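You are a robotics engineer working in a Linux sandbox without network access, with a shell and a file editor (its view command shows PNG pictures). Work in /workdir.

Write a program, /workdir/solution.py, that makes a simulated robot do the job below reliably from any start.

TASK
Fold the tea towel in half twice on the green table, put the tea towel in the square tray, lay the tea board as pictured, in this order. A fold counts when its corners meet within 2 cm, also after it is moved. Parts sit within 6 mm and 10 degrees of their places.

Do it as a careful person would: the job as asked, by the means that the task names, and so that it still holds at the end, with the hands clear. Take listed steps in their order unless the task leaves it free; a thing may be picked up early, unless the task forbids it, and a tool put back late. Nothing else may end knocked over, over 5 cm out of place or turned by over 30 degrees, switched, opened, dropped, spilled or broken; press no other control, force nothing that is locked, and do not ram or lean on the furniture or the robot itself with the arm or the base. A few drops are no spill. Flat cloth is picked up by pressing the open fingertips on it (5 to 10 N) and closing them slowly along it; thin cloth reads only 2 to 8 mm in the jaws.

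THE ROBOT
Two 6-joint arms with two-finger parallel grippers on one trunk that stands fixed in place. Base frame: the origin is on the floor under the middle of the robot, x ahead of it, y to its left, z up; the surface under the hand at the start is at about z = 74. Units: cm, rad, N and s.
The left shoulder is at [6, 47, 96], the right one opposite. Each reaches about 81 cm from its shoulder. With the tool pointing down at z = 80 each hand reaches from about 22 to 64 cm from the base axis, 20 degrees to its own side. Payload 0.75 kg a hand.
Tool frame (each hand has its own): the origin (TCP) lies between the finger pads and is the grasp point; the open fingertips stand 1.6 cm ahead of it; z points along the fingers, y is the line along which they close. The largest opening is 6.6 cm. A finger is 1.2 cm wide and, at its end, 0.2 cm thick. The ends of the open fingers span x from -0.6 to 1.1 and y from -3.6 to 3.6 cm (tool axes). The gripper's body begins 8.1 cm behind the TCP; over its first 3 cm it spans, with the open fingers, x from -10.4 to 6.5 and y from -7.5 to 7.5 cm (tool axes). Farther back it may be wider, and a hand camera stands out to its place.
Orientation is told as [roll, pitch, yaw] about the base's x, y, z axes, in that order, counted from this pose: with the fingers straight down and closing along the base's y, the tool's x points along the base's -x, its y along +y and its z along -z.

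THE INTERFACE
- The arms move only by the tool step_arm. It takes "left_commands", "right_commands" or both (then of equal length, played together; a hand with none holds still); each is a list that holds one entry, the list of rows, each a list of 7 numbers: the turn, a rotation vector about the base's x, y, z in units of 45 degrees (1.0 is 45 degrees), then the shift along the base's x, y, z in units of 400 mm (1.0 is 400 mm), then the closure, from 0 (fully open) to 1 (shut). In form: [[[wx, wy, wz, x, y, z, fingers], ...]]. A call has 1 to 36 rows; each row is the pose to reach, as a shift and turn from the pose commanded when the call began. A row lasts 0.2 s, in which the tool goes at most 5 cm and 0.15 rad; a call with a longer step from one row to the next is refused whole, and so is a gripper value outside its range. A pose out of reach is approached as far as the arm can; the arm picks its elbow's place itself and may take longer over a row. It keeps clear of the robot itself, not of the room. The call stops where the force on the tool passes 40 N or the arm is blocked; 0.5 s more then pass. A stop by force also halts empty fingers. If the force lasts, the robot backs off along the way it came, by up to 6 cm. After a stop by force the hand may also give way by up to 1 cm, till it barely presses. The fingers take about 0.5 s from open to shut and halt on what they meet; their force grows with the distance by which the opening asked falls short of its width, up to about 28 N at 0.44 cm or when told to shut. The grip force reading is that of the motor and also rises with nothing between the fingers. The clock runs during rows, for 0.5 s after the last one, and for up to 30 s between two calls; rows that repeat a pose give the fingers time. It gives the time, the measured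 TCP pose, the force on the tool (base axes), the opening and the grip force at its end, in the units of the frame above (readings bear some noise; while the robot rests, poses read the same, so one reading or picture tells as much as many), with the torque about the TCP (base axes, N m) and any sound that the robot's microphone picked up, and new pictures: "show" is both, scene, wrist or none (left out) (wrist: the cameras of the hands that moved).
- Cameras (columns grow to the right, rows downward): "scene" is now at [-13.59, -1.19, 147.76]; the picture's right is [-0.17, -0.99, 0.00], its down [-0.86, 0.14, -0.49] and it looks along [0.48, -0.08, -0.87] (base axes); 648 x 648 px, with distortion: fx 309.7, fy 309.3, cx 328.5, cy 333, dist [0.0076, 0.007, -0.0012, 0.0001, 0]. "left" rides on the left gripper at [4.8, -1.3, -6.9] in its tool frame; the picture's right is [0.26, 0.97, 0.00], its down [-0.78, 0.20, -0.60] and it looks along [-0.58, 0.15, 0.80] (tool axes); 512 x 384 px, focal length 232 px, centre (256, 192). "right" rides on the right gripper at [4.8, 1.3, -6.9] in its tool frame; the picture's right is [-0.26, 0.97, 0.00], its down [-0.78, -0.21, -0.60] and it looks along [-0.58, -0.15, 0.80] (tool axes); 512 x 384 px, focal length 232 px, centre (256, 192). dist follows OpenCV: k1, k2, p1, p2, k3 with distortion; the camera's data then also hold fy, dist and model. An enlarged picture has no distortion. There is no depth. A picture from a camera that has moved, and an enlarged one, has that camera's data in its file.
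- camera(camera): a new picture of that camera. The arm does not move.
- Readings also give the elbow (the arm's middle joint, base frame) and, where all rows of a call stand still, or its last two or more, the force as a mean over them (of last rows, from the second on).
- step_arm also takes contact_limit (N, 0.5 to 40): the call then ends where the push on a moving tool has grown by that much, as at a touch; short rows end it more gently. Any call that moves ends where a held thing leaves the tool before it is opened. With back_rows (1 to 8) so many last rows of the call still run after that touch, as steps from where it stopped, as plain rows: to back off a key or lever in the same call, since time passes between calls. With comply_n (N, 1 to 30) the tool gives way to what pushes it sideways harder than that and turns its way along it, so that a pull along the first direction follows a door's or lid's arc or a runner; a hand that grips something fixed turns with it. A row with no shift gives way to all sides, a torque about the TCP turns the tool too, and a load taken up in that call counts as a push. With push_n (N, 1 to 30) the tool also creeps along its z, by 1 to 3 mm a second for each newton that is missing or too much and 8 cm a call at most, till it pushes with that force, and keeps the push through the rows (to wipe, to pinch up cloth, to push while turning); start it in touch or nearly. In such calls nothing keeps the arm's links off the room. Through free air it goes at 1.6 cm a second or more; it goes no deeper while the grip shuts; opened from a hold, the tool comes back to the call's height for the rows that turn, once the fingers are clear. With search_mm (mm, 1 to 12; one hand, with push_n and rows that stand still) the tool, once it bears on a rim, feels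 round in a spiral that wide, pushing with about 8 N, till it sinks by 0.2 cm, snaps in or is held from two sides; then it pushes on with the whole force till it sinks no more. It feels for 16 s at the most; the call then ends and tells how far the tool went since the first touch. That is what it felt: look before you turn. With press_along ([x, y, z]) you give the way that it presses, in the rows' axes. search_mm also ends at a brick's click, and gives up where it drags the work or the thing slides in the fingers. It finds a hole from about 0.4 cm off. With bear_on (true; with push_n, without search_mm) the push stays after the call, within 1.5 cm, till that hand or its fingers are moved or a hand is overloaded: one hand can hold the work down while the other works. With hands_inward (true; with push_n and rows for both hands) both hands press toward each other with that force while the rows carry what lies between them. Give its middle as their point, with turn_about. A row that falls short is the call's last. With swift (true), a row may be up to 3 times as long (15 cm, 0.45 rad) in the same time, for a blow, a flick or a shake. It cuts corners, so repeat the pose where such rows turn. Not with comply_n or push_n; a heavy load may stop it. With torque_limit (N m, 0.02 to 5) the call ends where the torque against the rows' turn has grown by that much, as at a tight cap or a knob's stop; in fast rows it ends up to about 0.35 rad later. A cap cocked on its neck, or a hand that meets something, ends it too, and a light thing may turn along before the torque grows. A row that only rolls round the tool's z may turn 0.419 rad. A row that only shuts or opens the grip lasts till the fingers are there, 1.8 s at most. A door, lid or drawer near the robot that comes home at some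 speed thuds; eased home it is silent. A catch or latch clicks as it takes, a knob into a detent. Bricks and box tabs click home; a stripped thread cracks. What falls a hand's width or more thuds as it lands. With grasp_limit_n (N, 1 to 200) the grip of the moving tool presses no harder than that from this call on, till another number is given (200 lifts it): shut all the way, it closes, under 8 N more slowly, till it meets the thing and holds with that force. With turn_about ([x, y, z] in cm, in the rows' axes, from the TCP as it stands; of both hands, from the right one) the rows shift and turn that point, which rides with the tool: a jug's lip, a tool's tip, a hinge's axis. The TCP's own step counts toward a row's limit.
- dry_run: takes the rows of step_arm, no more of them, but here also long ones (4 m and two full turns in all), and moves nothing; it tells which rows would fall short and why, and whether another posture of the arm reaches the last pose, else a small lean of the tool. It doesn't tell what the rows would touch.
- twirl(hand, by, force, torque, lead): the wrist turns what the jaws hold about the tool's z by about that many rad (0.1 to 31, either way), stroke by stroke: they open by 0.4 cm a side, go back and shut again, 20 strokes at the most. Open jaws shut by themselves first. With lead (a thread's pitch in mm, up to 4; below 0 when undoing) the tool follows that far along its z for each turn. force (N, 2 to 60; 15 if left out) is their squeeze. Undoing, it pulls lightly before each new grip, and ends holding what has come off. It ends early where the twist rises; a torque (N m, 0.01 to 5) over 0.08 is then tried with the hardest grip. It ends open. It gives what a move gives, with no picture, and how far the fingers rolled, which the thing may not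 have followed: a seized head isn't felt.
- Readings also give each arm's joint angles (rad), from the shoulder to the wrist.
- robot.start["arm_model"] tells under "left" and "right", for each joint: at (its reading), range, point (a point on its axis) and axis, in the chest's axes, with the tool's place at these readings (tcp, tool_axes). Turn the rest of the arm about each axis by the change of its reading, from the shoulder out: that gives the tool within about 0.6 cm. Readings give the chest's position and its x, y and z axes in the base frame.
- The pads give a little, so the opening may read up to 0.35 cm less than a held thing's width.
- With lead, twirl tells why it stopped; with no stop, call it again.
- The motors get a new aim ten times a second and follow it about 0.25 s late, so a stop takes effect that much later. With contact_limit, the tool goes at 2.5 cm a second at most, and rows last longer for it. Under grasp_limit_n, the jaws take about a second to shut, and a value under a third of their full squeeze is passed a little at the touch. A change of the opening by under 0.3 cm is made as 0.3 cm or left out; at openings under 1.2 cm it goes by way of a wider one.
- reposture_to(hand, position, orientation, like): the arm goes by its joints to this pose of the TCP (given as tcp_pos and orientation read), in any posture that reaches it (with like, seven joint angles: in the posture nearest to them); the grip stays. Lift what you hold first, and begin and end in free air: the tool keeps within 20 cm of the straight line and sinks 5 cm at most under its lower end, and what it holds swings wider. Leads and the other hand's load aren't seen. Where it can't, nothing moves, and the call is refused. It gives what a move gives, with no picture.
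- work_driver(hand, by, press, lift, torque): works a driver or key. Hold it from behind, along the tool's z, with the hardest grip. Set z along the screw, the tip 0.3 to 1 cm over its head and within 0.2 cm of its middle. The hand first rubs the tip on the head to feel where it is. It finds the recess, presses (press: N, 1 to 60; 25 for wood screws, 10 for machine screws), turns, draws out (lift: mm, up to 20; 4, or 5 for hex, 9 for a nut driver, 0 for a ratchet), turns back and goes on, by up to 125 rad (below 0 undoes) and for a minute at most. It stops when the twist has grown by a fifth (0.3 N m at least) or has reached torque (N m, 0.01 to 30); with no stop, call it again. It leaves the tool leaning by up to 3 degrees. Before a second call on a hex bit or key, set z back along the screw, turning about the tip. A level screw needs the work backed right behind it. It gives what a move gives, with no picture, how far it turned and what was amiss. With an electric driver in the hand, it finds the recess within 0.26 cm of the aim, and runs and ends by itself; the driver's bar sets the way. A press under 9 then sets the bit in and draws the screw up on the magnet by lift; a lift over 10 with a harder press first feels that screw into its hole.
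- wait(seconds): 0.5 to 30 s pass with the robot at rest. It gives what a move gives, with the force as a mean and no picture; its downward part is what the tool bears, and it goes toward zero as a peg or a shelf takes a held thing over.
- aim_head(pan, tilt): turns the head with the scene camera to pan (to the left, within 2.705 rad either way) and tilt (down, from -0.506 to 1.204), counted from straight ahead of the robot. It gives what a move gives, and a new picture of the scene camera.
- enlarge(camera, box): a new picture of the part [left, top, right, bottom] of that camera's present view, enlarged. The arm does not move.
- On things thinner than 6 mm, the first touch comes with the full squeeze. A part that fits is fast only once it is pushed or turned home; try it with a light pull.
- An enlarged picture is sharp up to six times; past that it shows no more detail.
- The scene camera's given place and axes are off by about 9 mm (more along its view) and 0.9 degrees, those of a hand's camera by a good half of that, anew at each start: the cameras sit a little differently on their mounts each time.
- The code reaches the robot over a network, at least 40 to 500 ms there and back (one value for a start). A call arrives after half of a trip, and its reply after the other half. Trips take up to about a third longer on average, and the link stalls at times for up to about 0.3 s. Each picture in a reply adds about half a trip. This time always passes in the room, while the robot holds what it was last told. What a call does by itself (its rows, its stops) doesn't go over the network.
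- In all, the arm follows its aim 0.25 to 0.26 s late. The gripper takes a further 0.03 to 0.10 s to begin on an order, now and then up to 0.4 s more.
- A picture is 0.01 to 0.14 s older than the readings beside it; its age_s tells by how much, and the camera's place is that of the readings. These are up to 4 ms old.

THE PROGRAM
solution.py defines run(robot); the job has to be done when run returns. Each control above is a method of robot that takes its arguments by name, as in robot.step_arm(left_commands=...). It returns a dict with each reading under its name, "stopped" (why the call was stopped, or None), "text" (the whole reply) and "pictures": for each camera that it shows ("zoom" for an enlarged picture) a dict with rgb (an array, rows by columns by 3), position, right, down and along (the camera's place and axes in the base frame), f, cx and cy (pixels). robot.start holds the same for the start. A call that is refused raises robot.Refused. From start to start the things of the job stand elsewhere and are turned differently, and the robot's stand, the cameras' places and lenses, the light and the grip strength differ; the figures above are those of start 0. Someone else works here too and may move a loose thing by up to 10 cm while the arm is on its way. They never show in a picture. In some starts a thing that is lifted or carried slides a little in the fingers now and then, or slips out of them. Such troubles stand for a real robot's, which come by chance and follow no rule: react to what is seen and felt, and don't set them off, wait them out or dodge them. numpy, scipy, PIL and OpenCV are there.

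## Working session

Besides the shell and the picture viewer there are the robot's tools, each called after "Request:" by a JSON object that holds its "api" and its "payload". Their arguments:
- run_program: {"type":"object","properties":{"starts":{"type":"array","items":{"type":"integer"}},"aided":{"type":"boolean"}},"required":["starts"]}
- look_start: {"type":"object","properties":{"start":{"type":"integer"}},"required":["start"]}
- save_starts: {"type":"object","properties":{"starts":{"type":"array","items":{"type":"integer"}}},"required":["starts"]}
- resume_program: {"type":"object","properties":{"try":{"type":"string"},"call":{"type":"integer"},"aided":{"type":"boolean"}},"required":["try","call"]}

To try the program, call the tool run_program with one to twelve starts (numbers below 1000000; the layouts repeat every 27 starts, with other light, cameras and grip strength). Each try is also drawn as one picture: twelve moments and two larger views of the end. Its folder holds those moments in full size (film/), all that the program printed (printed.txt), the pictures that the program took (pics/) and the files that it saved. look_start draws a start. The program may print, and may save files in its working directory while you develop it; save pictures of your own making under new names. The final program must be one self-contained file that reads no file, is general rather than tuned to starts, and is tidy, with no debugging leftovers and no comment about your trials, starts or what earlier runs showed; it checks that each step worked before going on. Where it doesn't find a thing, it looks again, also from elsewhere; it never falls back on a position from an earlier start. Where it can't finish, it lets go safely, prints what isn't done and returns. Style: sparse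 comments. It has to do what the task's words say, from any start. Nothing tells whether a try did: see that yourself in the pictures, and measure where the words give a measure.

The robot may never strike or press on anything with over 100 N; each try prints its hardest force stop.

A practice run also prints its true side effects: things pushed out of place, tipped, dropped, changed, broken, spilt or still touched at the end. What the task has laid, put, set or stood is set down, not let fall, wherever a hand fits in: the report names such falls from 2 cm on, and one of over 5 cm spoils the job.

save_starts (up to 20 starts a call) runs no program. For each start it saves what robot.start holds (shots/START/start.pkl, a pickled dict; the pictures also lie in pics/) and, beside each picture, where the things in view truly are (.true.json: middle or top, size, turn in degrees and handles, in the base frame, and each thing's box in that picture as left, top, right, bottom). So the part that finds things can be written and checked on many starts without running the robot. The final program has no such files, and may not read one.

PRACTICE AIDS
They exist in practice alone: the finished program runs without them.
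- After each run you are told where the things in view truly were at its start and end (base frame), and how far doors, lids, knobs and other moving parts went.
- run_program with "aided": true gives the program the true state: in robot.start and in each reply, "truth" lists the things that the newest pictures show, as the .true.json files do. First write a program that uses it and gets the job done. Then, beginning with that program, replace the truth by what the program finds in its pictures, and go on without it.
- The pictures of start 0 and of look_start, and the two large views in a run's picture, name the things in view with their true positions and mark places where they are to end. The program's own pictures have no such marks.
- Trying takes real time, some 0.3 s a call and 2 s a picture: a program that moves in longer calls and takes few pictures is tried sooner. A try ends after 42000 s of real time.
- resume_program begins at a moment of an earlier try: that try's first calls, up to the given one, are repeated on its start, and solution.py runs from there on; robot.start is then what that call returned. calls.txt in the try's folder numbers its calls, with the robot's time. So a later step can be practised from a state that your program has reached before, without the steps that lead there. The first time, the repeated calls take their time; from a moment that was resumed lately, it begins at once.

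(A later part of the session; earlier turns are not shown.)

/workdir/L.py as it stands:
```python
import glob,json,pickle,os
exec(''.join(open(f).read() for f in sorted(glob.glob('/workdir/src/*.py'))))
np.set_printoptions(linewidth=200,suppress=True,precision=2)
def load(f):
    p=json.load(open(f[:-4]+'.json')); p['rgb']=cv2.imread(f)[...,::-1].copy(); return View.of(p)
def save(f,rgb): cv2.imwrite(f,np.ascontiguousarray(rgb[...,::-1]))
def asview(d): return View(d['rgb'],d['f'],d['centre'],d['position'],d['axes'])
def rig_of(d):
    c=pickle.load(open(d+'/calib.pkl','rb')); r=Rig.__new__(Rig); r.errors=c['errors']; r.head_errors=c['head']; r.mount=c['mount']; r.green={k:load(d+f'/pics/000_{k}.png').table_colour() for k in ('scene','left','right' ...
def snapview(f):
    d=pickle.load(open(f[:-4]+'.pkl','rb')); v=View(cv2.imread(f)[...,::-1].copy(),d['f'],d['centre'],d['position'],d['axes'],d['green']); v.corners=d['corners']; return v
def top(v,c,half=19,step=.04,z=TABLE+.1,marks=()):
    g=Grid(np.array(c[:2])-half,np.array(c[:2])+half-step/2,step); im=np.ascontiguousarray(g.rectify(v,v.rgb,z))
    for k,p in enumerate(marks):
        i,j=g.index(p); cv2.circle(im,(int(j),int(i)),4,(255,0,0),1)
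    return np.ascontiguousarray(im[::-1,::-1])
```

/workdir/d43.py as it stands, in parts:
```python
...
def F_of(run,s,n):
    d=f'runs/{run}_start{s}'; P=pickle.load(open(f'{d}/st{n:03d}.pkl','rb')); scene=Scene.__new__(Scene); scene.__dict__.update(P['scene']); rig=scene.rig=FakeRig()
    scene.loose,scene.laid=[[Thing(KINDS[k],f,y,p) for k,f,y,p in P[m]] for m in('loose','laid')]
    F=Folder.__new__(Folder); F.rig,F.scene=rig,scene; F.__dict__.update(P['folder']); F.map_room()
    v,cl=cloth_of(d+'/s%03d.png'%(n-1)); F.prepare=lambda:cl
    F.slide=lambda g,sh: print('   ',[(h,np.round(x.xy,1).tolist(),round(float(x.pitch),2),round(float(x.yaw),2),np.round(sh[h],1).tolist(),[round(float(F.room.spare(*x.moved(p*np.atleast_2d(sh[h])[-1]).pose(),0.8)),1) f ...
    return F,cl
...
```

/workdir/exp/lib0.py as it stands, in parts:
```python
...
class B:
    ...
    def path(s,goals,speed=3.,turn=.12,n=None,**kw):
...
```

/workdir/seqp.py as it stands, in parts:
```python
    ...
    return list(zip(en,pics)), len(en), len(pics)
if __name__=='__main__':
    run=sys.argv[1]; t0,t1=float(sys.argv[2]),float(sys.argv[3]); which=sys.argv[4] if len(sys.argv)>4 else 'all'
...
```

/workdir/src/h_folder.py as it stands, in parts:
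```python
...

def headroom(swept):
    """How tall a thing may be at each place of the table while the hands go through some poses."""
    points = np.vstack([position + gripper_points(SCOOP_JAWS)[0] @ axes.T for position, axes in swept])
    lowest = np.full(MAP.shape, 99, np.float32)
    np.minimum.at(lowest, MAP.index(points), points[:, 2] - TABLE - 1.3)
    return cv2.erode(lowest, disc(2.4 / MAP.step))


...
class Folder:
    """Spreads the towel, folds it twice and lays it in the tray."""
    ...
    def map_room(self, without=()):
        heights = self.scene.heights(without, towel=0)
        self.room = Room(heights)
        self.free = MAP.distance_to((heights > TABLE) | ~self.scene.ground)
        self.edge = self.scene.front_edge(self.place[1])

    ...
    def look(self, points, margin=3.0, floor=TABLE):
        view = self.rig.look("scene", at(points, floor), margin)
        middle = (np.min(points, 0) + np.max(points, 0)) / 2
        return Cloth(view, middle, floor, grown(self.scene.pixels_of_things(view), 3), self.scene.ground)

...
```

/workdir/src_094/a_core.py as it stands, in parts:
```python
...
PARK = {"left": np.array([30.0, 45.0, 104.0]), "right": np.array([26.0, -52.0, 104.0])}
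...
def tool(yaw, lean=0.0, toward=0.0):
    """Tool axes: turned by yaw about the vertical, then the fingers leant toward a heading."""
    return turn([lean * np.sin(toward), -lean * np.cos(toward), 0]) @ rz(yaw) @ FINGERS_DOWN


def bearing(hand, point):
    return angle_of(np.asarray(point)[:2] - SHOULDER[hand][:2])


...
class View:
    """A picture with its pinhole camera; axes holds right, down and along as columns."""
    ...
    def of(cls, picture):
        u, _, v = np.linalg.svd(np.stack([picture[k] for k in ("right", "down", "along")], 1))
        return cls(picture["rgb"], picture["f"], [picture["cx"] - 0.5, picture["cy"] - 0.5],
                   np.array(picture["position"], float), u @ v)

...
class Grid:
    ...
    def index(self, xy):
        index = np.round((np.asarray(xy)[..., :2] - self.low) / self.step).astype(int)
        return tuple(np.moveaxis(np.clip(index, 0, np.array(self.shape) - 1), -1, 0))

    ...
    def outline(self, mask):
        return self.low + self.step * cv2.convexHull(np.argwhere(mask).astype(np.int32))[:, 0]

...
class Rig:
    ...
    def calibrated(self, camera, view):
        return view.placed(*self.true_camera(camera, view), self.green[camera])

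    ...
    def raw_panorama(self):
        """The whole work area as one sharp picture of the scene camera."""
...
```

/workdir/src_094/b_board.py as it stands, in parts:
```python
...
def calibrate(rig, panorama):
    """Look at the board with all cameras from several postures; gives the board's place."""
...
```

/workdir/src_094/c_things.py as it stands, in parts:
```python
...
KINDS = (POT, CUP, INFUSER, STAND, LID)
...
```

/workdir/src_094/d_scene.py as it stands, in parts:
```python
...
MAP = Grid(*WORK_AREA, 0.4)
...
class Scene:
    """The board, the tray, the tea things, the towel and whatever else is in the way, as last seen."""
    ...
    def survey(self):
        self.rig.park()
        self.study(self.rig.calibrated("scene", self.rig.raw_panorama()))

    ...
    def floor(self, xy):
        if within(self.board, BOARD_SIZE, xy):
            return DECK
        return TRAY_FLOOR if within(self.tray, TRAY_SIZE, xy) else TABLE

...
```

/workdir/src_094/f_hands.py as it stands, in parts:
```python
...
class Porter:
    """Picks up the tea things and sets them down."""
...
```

```bash
cd /workdir && sed -n 120,195p src/b_board.py; cat calrep.py | head -40; grep -n "def load_state" -A22 exp/*.py | head -60; grep -n "def save_state" -A10 exp/*.py | head -24; cat build.sh; ls exp shots | head -120 | tr '\n' ' '
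```

```text
        def moved(x):
            return view.placed(centre + turn(x[:3]) @ (position - centre) + x[3:], turn(x[:3]) @ axes), origin

        fit = fit_marks(moved, 6)
        if fit is not None:
            camera = moved(fit[0])[0]
            lever = np.eye(6)
            lever[3:, :3] = np.cross(np.eye(3), camera.position - centre).T
            return camera.position, camera.axes, lever @ fit[1] @ lever.T
    return None


def adjust(rig, sightings, board):
    """Solve for the errors of both arms and all cameras, and for the board's place."""
    spread = np.r_[ARM_SPREAD, ARM_SPREAD, [0.015] * 3, [1.0] * 3, 5.0, 5.0, 0.3]
    usual = np.r_[ARM_USUAL, ARM_USUAL, np.zeros(9)]
    part = {"left": slice(0, 18), "right": slice(18, 36), "scene": slice(36, 42)}
    jitter = np.diag([0.001] * 3 + [0.03] * 3) ** 2
    weights = [np.linalg.cholesky(np.linalg.inv(cov + jitter)).T for _, _, (_, _, cov) in sightings]

    def misfit(x):
        place, out = board + x[42:], [(x - usual) / spread]
        for (camera, view, (position, axes, _)), weight in zip(sightings, weights):
            p, a = rig.true_camera(camera, view, x[part[camera]])
            back = rz(-place[2])
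            out.append(weight @ np.r_[turn_vector(back @ a @ axes.T), back @ (p - at(place, 0.0)) - position])
        return np.concatenate(out)

    fit = least_squares(misfit, usual, x_scale=spread)
    rig.errors = {hand: fit.x[part[hand]] for hand in HANDS}
    rig.head_errors = fit.x[part["scene"]]
    return board + fit.x[42:], norm(fit.fun[45:].reshape(-1, 6))


def facing(position, target, off_axis, spin):
    """Tool axes that show the hand camera a target at an angle from the fingers."""
    sight = unit(target - position - 7 * UP)
    return turn(sight * spin) @ rz(angle_of(sight)) @ ry(off_axis - np.arccos(-sight[2])) @ FINGERS_DOWN


# Per view: x, y (for the right hand from the board), z, the angle off the fingers, the roll about the line of sight.
CALIBRATION_VIEWS = [
    {"left": (30, 8, 100, 0.25, -0.6), "right": (6, 2, 100, 0.2, -1.0)},
    {"left": (50, 35, 99, 0.4, -1.1), "right": (-19, 6, 96, 0.6, -1.1)},
    {"left": (26, 39, 105, 0.4, 0.5), "right": (-19, 12, 93, 0.2, -0.3)},
    {"left": (51, 6, 102, 0.5, 0.9), "right": (-11, -11, 93, 0.2, 0.7)},
    {"left": (28, 6, 100, 0.6, 1.2), "right": (4, -13, 99, 0.2, 0.8)},
]


def calibrate(rig, panorama):
    """Look at the board with all cameras from several postures; gives the board's place."""
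    board, _ = search_board(panorama, Grid(*WORK_AREA, 0.2), np.radians(np.arange(0, 360, 3)))
    sighting = camera_on_board(panorama, board)
    if sighting is None:
        raise Trouble("the tea board is not in sight")
    sightings = [("scene", panorama, sighting)]
    for views in CALIBRATION_VIEWS:
        goals = {}
        for hand, (x, y, z, off_axis, spin) in views.items():
            position = at(np.array([x, y]) + (board[:2] if hand == "right" else 0), z)
            goals[hand] = [(position, facing(position, at(board, DECK), off_axis, spin), JAW)]
        rig.move(goals)
        for hand in HANDS:
            known = any(camera == hand for camera, _, _ in sightings)
            view = rig.raw_look(hand, on_board(board, MARKS), 4 if known else 12)
            sighting = camera_on_board(rig.calibrated(hand, view), board)
            if sighting is not None:
                sightings.append((hand, view, sighting))
        board, misfits = adjust(rig, sightings, board)
    while misfits.max() > 8 and len(sightings) > 9:
        sightings.pop(1 + int(np.argmax(misfits[1:])))
        board, misfits = adjust(rig, sightings, board)
    if misfits.max() > 8 or any(sum(camera == hand for camera, _, _ in sightings) < 4 for hand in HANDS):
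        raise Trouble("the views of the tea board do not agree")
    return board
from L import *
import time,sys
D=sorted(glob.glob('runs/008_*'))+['runs/009_start16']
for d in D:
    t0=time.time()
    if os.path.exists(d+'/calib.pkl'):
        rig,c=rig_of(d); pano=asview(c['pano'])
    else:
        rig,_=rig_of('runs/009_start25'); c=None; pano=load(d+'/pics/003_zoom.png')
    rig.errors={h:ARM_USUAL for h in HANDS}; rig.head_errors=np.zeros(6)
    board,_=search_board(pano, Grid(*WORK_AREA, 0.2), np.radians(np.arange(0, 360, 3)))
    fs=sorted(glob.glob(d+'/pics/*.png'))[-10:]
    S=[('scene',pano,camera_on_board(pano,board))]
    ok=[]
    for k in range(10):
        h=HANDS[k%2]; v=load(fs[k]); s=camera_on_board(v,board); ok.append(int(s is not None))
        if s is not None: S.append((h,v,s))
    board,m=adjust(rig,S,board)
    print(d,ok,m.round(1),round(time.time()-t0),flush=True)
exp/dev.py:92:def load_state(robot,path):
exp/dev.py-93-    d=pickle.load(open(path,'rb')); robot=Spy(robot); robot.n=d['n']; robot.gauge=d['gauge']
exp/dev.py-94-    rig=Rig.__new__(Rig); rig.__dict__.update(d['rig']); rig.robot=robot; rig.reading=robot.start; rig.lens={k:View(**v) for k,v in d['lens'].items()}
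exp/dev.py-95-    scene=Scene.__new__(Scene); scene.__dict__.update(d['scene']); scene.rig=rig
exp/dev.py-96-    scene.loose,scene.laid=[[Thing(KINDS[k],f,y,p) for k,f,y,p in d[n]] for n in('loose','laid')]
exp/dev.py-97-    return robot,rig,scene
exp/dev.py-98-def towel_truth(rig):
exp/dev.py-99-    t=rig.robot.truth['tea towel']; return np.array(t['own_corners'])-at(rig.robot.gauge,0.)
exp/dev.py-100-def snap(rig,c,tag='',margin=21,z=TABLE,cam='scene'):
exp/dev.py-101-    v=rig.look(cam,at(c,z),margin); t=rig.robot.truth.get('tea towel',{})
exp/dev.py-102-    cv2.imwrite(f's{rig.robot.n:03d}_{tag}.png',v.rgb[...,::-1]); pickle.dump(dict(f=v.f,centre=v.centre,position=v.position,axes=v.axes,green=v.green,corners=towel_truth(rig)),open(f's{rig.robot.n:03d}_{tag}.pkl','wb'))
exp/dev.py-103-    log(f'#{rig.robot.n} t={rig.robot.t} rt={time.time()-_t0:.0f} SNAP {tag}',np.round(towel_truth(rig),1).tolist(),'open',t.get('lies_open'),'top',t.get('top_z'),'jaws',[rig.opening(h) for h in HANDS]); return v
exp/dev.py:87:def save_state(rig,scene,name='state',**kw):
exp/dev.py-88-    d=dict(rig={k:v for k,v in rig.__dict__.items() if k not in("robot","reading","lens","move")},lens={k:dict(rgb=v.rgb,f=v.f,centre=v.centre,position=v.position,axes=v.axes) for k,v in rig.lens.items()},
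exp/dev.py-89-      scene={k:v for k,v in scene.__dict__.items() if k not in('rig','view','loose','laid')},loose=[(KINDS.index(t.kind),t.foot,t.yaw,t.proof) for t in scene.loose],laid=[(KINDS.index(t.kind),t.foot,t.yaw,t.proof) for t in scene.laid],gauge=rig.robot.gauge,n=rig.robot.n,**kw)
exp/dev.py-90-    rig.reading=rig.robot.wait(seconds=0.5); d['n']=rig.robot.n
exp/dev.py-91-    pickle.dump(d,open(name+'.pkl','wb')); log('STATE',name,'call',rig.robot.n,'t',rig.robot.t)
exp/dev.py-92-def load_state(robot,path):
exp/dev.py-93-    d=pickle.load(open(path,'rb')); robot=Spy(robot); robot.n=d['n']; robot.gauge=d['gauge']
exp/dev.py-94-    rig=Rig.__new__(Rig); rig.__dict__.update(d['rig']); rig.robot=robot; rig.reading=robot.start; rig.lens={k:View(**v) for k,v in d['lens'].items()}
exp/dev.py-95-    scene=Scene.__new__(Scene); scene.__dict__.update(d['scene']); scene.rig=rig
exp/dev.py-96-    scene.loose,scene.laid=[[Thing(KINDS[k],f,y,p) for k,f,y,p in d[n]] for n in('loose','laid')]
exp/dev.py-97-    return robot,rig,scene
#!/bin/bash
# build.sh            -> final; build.sh exp/eN.py -> with dev hooks
cd /workdir
if [ -z "$1" ]; then cat src/*.py > solution.py; else cat src/*.py exp/dev.py "$@" > solution.py; fi
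python3 -c "import ast;ast.parse(open('solution.py').read())"
exp: dev.py e1.py e10.py e11.py e12.py e13.py e14.py e15.py e16.py e17.py e18.py e19.py e2.py e20.py e21.py e22.py e23.py e24.py e25.py e26.py e27.py e28.py e3.py e4.py e5.py e6.py e7.py e8.py e9.py h_folder_old.txt lib0.py p.py r14.py r15.py r16.py r17.py r18.py r19.py r20.py r21.py r22.py r23.py r24.py t2.py t3.py t4.py t5.py t6.py t7.py t8.py tl.py v0.py v1.py w1.py w2.py w3.py  shots: 0 1 10 11 12 13 14 15 16 17 18 19 2 20 21 22 23 24 25 26 3 4 5 6 7 8 9 
```

Request:
{"api": "save_starts", "payload": {"starts": [151,152,153,155,144,145]}}

```text
shots/151: start.pkl, pics/000_scene.true.json, pics/000_right.true.json, pics/000_left.true.json
shots/152: start.pkl, pics/000_scene.true.json, pics/000_right.true.json, pics/000_left.true.json
shots/153: start.pkl, pics/000_scene.true.json, pics/000_right.true.json, pics/000_left.true.json
shots/155: start.pkl, pics/000_scene.true.json, pics/000_right.true.json, pics/000_left.true.json
shots/144: start.pkl, pics/000_scene.true.json, pics/000_right.true.json, pics/000_left.true.json
shots/145: start.pkl, pics/000_scene.true.json, pics/000_right.true.json, pics/000_left.true.json
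```

```bash
cd /workdir && sed -n 1,86p exp/dev.py | cut -c1-220 | head -90; cat > rep.py <<'EOF'
# rebuild the calibration and the scene of an unaided try from its pictures
from L import *
import sys
from seqp import listing
def raw(p):
    j=json.load(open(p[:-4]+'.json')); j['rgb']=cv2.imread(p)[...,::-1].copy(); return View.of(j)
class RepRig(Rig):
    def raw_look(s,camera,*a): return raw(s.queue.pop(0))
    def move(s,*a,**k): pass
    def park(s,*a): pass
    def pose(s,h): return PARK[h],tool(bearing(h,PARK[h]))
def rebuild(run,s):
    d=f'runs/{run}_start{s}'
    class R: start=pickle.load(open(f'shots/{s}/start.pkl','rb'))
    rig=RepRig(R); pics=sorted(glob.glob(d+'/pics/*.png'),key=lambda p:int(os.path.basename(p).split('_')[0]))
    pics=[p for p in pics if not os.path.basename(p).startswith('000')]
    rig.lens['scene']=raw(pics[0]); assert 'scene' in pics[0]
    rig.queue=pics[1:]; pano=rig.raw_panorama()
    scene=Scene(rig,calibrate(rig,pano),rig.calibrated('scene',pano)); F=Folder(rig,scene,Porter(rig,scene))
    st=dict(rig={k:v for k,v in rig.__dict__.items() if k not in("robot","reading","lens","queue")},lens={k:dict(rgb=v.rgb,f=v.f,centre=v.centre,position=v.position,axes=v.axes) for k,v in rig.lens.items()},
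      scene={k:v for k,v in scene.__dict__.items() if k not in('rig','view','loose','laid')},loose=[(KINDS.index(t.kind),t.foot,t.yaw,t.proof) for t in scene.loose],laid=[],gauge=np.zeros(2),n=0,folder={k:getattr(F,k) for k in ('place','strip','square','headroom')})
    pickle.dump(st,open(d+'/base.pkl','wb')); print(s,scene.board,scene.tray,F.place,F.strip,F.square)
def at_pic(run,s,n):
    """Folder and cloth at the close look whose picture has the number n."""
    from dry import FakeRig
    d=f'runs/{run}_start{s}'; P=pickle.load(open(d+'/base.pkl','rb'))
    rig=RepRig.__new__(RepRig); rig.__dict__.update(P['rig']); scene=Scene.__new__(Scene); scene.__dict__.update(P['scene']); scene.rig=rig; scene.loose,scene.laid=[],[]
    rig.queue=[f'{d}/pics/{k:03d}_zoom.png' for k in range(n-3,n+1)]
    F=Folder.__new__(Folder); F.rig,F.scene=rig,scene; F.__dict__.update(P['folder'])
    scene.survey(); F.map_room(); o=MAP.outline(scene.towel); v=rig.calibrated('scene',raw(rig.queue[0]))
    return F,F.look(o,floor=scene.floor(o.mean(0))),v
if __name__=='__main__':
    for s in sys.argv[2:]: rebuild(sys.argv[1],s)
EOF
(python rep.py 094 151 152 & python rep.py 094 153 155; wait)
```

```text
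import pickle, time, sys
np.set_printoptions(linewidth=200,suppress=True,precision=2)
_log=open('log.txt','w'); _t0=time.time()
def log(*a): print(*a,file=_log,flush=True)
class Spy:
    def __init__(s,robot): s._r=robot; s.start=robot.start; s.Refused=robot.Refused; s.n=0; s.truth={}; s.t=0; s._note(robot.start)
    def _note(s,r):
        s.t=r.get('time_s',s.t)
        if r.get('truth'):
            s.things=r['truth']; s.truth.update({t['name']:t for t in r['truth']})
    def __getattr__(s,k):
        f=getattr(s._r,k)
        def g(**kw):
            r=f(**kw); s.n+=1; s._note(r)
            if r.get('stopped'): log('   [call',s.n,'stopped]',r['stopped'][:90])
            return r
        return g
def say(rig,h,tag=''):
    l=rig.reading; p,R=rig.pose(h)
    log(f'#{rig.robot.n} t={rig.robot.t} rt={time.time()-_t0:.0f}',tag,h,p,lean_and_yaw(h,p,R),'F',l[h+'_ft_force'],'open',l[h+'_opening'],l[h+'_grip_force'])
_adj=adjust
def adjust(rig,s,b):
    b,m=_adj(rig,s,b); log('adjust',b,[c[0][0] for c in s],m); return b,m
def dump_cal(rig,board,**kw):
    pickle.dump(dict(errors=rig.errors,head=rig.head_errors,board=board,mount=rig.mount,lens=rig.lens['scene'].__dict__,**kw),open('calib.pkl','wb'))
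import functools, traceback
def trace(cls,*names):
    for name in names:
        def wrapit(f,name=name):
            @functools.wraps(f)
            def g(self,*a,**k):
                def sh(x):
                    if isinstance(x,Thing): return f'{x.kind.name}{x.foot}y{x.yaw:.2f}p{x.proof:.2f}'
                    if isinstance(x,Kind): return x.name
                    if isinstance(x,Cloth): return ''
                    if isinstance(x,Plan): return f'<{x.hand} c{x.cost:.1f} l{np.degrees(x.lean):.0f} {np.degrees(x.taking):.0f}>{np.degrees(x.setting):.0f}>'
                    if isinstance(x,np.ndarray): return str(x) if x.size<9 else '.'
                    if isinstance(x,(tuple,list)): return '('+','.join(map(sh,x))+')'
                    if callable(x): return 'f'
                    if isinstance(x,float): return f'{x:.2f}'
                    return str(x)[:60]
                rb=self.rig.robot; pre=' '.join(map(sh,a)); n0=rb.n
                r=f(self,*a,**k)
                log(f'#{n0}-{rb.n} t={rb.t} rt={time.time()-_t0:.0f} {name} {pre} -> {sh(r)}')
                return r
            return g
        setattr(cls,name,wrapit(getattr(cls,name)))
def begin(robot):
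    robot=Spy(robot); rig=Rig(robot); rig.park(); rig.aim_head(-0.08,0.87); pano=rig.raw_panorama(); board=calibrate(rig,pano)
    scene=Scene(rig,board,rig.calibrated('scene',pano)); dump_cal(rig,board,pano=pano.__dict__)
    log('scene',board,scene.tray,[(t.kind.name,t.foot[:2],round(t.proof,2)) for t in scene.loose])
    b=robot.truth.get('bamboo tea board'); robot.gauge=np.array(b['centre'][:2])-board[:2] if b else np.zeros(2); log('gauge',robot.gauge)
    return robot,rig,scene
KN={'cup stand':'cup stand','cup':'celadon cup','pot':'small clay pot','infuser':'steel infuser','lid':'clay lid'}
def true_of(rig,scene,kind,foot):
    T=[t for t in getattr(rig.robot,'things',[]) if t['name']==KN[kind.name]]
    if not T: return None
    t=min(T,key=lambda t:norm(np.array(t['centre'][:2])-foot[:2]))
    return np.r_[np.array(t['centre'][:2])-rig.robot.gauge,t['foot_top_z'][0]],t.get('tilt')
def watch_porter():
    trace(Porter,'approach','take','carry','lay','set_aside','search')
    for name in ('observe','in_hand'):
        def w(f,name=name):
            def g(self,hand,a,*b):
                r=f(self,hand,a,*b); kind=a if b else a.kind; exp=b[0] if b else a.foot; got=r if b else (r.foot if r else None)
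                t=true_of(self.rig,self.scene,kind,exp)
                log(f'   #{self.rig.robot.n} {name} {kind.name} exp',exp,'seen-exp',None if got is None else got-exp,'true-exp',t and t[0]-exp,'tilt',t and t[1],'' if b or not r else f'proof {r.proof:.2f} yaw {r.yaw:.2f}
                return r
            return g
        setattr(Porter,name,w(getattr(Porter,name)))
    def wg(f):
        def g(self,hand,position=None,axes=None,opening=None,**k):
            r=f(self,hand,position,axes,opening,**k)
            if position is not None: log('      go',position,'err',self.position(hand)-position)
            return r
        return g
    Rig.go=wg(Rig.go)
def final_report(rig,scene):
    rig.park(); rig.look('scene',at(scene.board,TABLE),22); T=rig.robot.things
    b=[t for t in T if 'tea board' in t['name']][0]; B=np.array([*b['centre'][:2],np.radians(b['yaw'])])
    for t in T:
        if t['name'] in KN.values():
            p=(np.array(t['centre'][:2])-B[:2])@rz(B[2])[:2,:2]; R=np.vstack([POT_RING,STAND_RINGS]); d=(p-R)[np.argmin(norm(p-R))]
            log('FINAL',t['name'],d,'off %.2f'%norm(d),t['foot_top_z'],'tilt',t['tilt'],'yaw',t['yaw']-b['yaw'] if 'pot' in t['name'] else '')
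151 [ 43.76 -43.45   4.72] [59.16 19.26  1.43] [44.  -9.2] [40.85 -3.45] [41.97 -6.45]
152 [ 43.97 -33.05   4.72] [60.01 21.78  1.52] [42.8 -5.6] [42.1  -2.35] [43.22 -5.35]
153 [ 41.77 -42.3    4.6 ] [58.15 12.76  1.36] [ 42.8 -14.4] [39.6  -8.65] [37.72 -8.65]
155 [ 48.99 -38.72   4.71] [63.85 20.9   1.57] [48.4 -7.6] [45.2  -1.85] [46.32 -4.85]
```

```bash
cd /workdir; ls; md5sum solution.py; wc -l src/*.py
```

```text
L.py
all27.py
all27.txt
all27b.txt
all27c.txt
all27d.txt
an60.py
body.py
body2.py
body3.py
build.sh
calfit.py
calmod.py
calmod2.py
calplan.py
calrep.py
col.py
cv.py
d1.py
d10.py
d11.py
d12.py
d13.py
d14.py
d15.py
d16.py
d17.py
d18.py
d19.py
d2.py
d20.py
d21.py
d22.py
d23.py
d24.py
d25.py
d26.py
d27.py
d27.txt
d28.py
d29.py
d3.py
d30.py
d31.py
d32.py
d33.py
d34.py
d35.py
d36.py
d37.py
d38.py
d39.py
d4.py
d40.py
d41.py
d42.py
d43.py
d44.py
d45.py
d46.py
d47.py
d48.py
d5.py
d6.py
d7.py
d8.py
d9.py
data
det.py
dry.py
dry2.py
e1.py
e_a.py
ed.py
exp
f1log.py
f1v.py
f2.sh
f2abs.py
f2log.py
fake.py
ff.py
fl.py
fr.py
fz.py
kin.py
kinfit.py
last.sh
lay.py
lg.sh
log.txt
mont.py
names.py
obs.pkl
off.py
p.py
p1.py
p2.py
p3.py
pick.py
pics
plans.py
potp.py
prof.py
pv.pkl
pv.py
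r.sh
rep.py
runs
sc.py
seq.py
seqc.py
seqp.py
sh.py
shots
show_truth.py
sight.pkl
solution.py
spv.py
sq.py
src
src_078
src_079
src_080
src_083
src_088
src_089
src_092
src_093
src_093b
src_094
start0
stv.py
sv.py
t.py
tl.py
tp.py
tp2.py
tp3.py
tp4.py
tv.py
var.txt
vis.py
wl.py
wm.py
wm2.py
wm3.py
wrap.py
wrap2.py
zones.py
zz.py
0178cd2eedc2b8332a35dd4c6a5f8428  solution.py
   462 src/a_core.py
   195 src/b_board.py
   176 src/c_things.py
   188 src/d_scene.py
   169 src/e_porter.py
   384 src/f_hands.py
   209 src/g_cloth.py
   991 src/h_folder.py
    41 src/i_main.py
  2815 total
```

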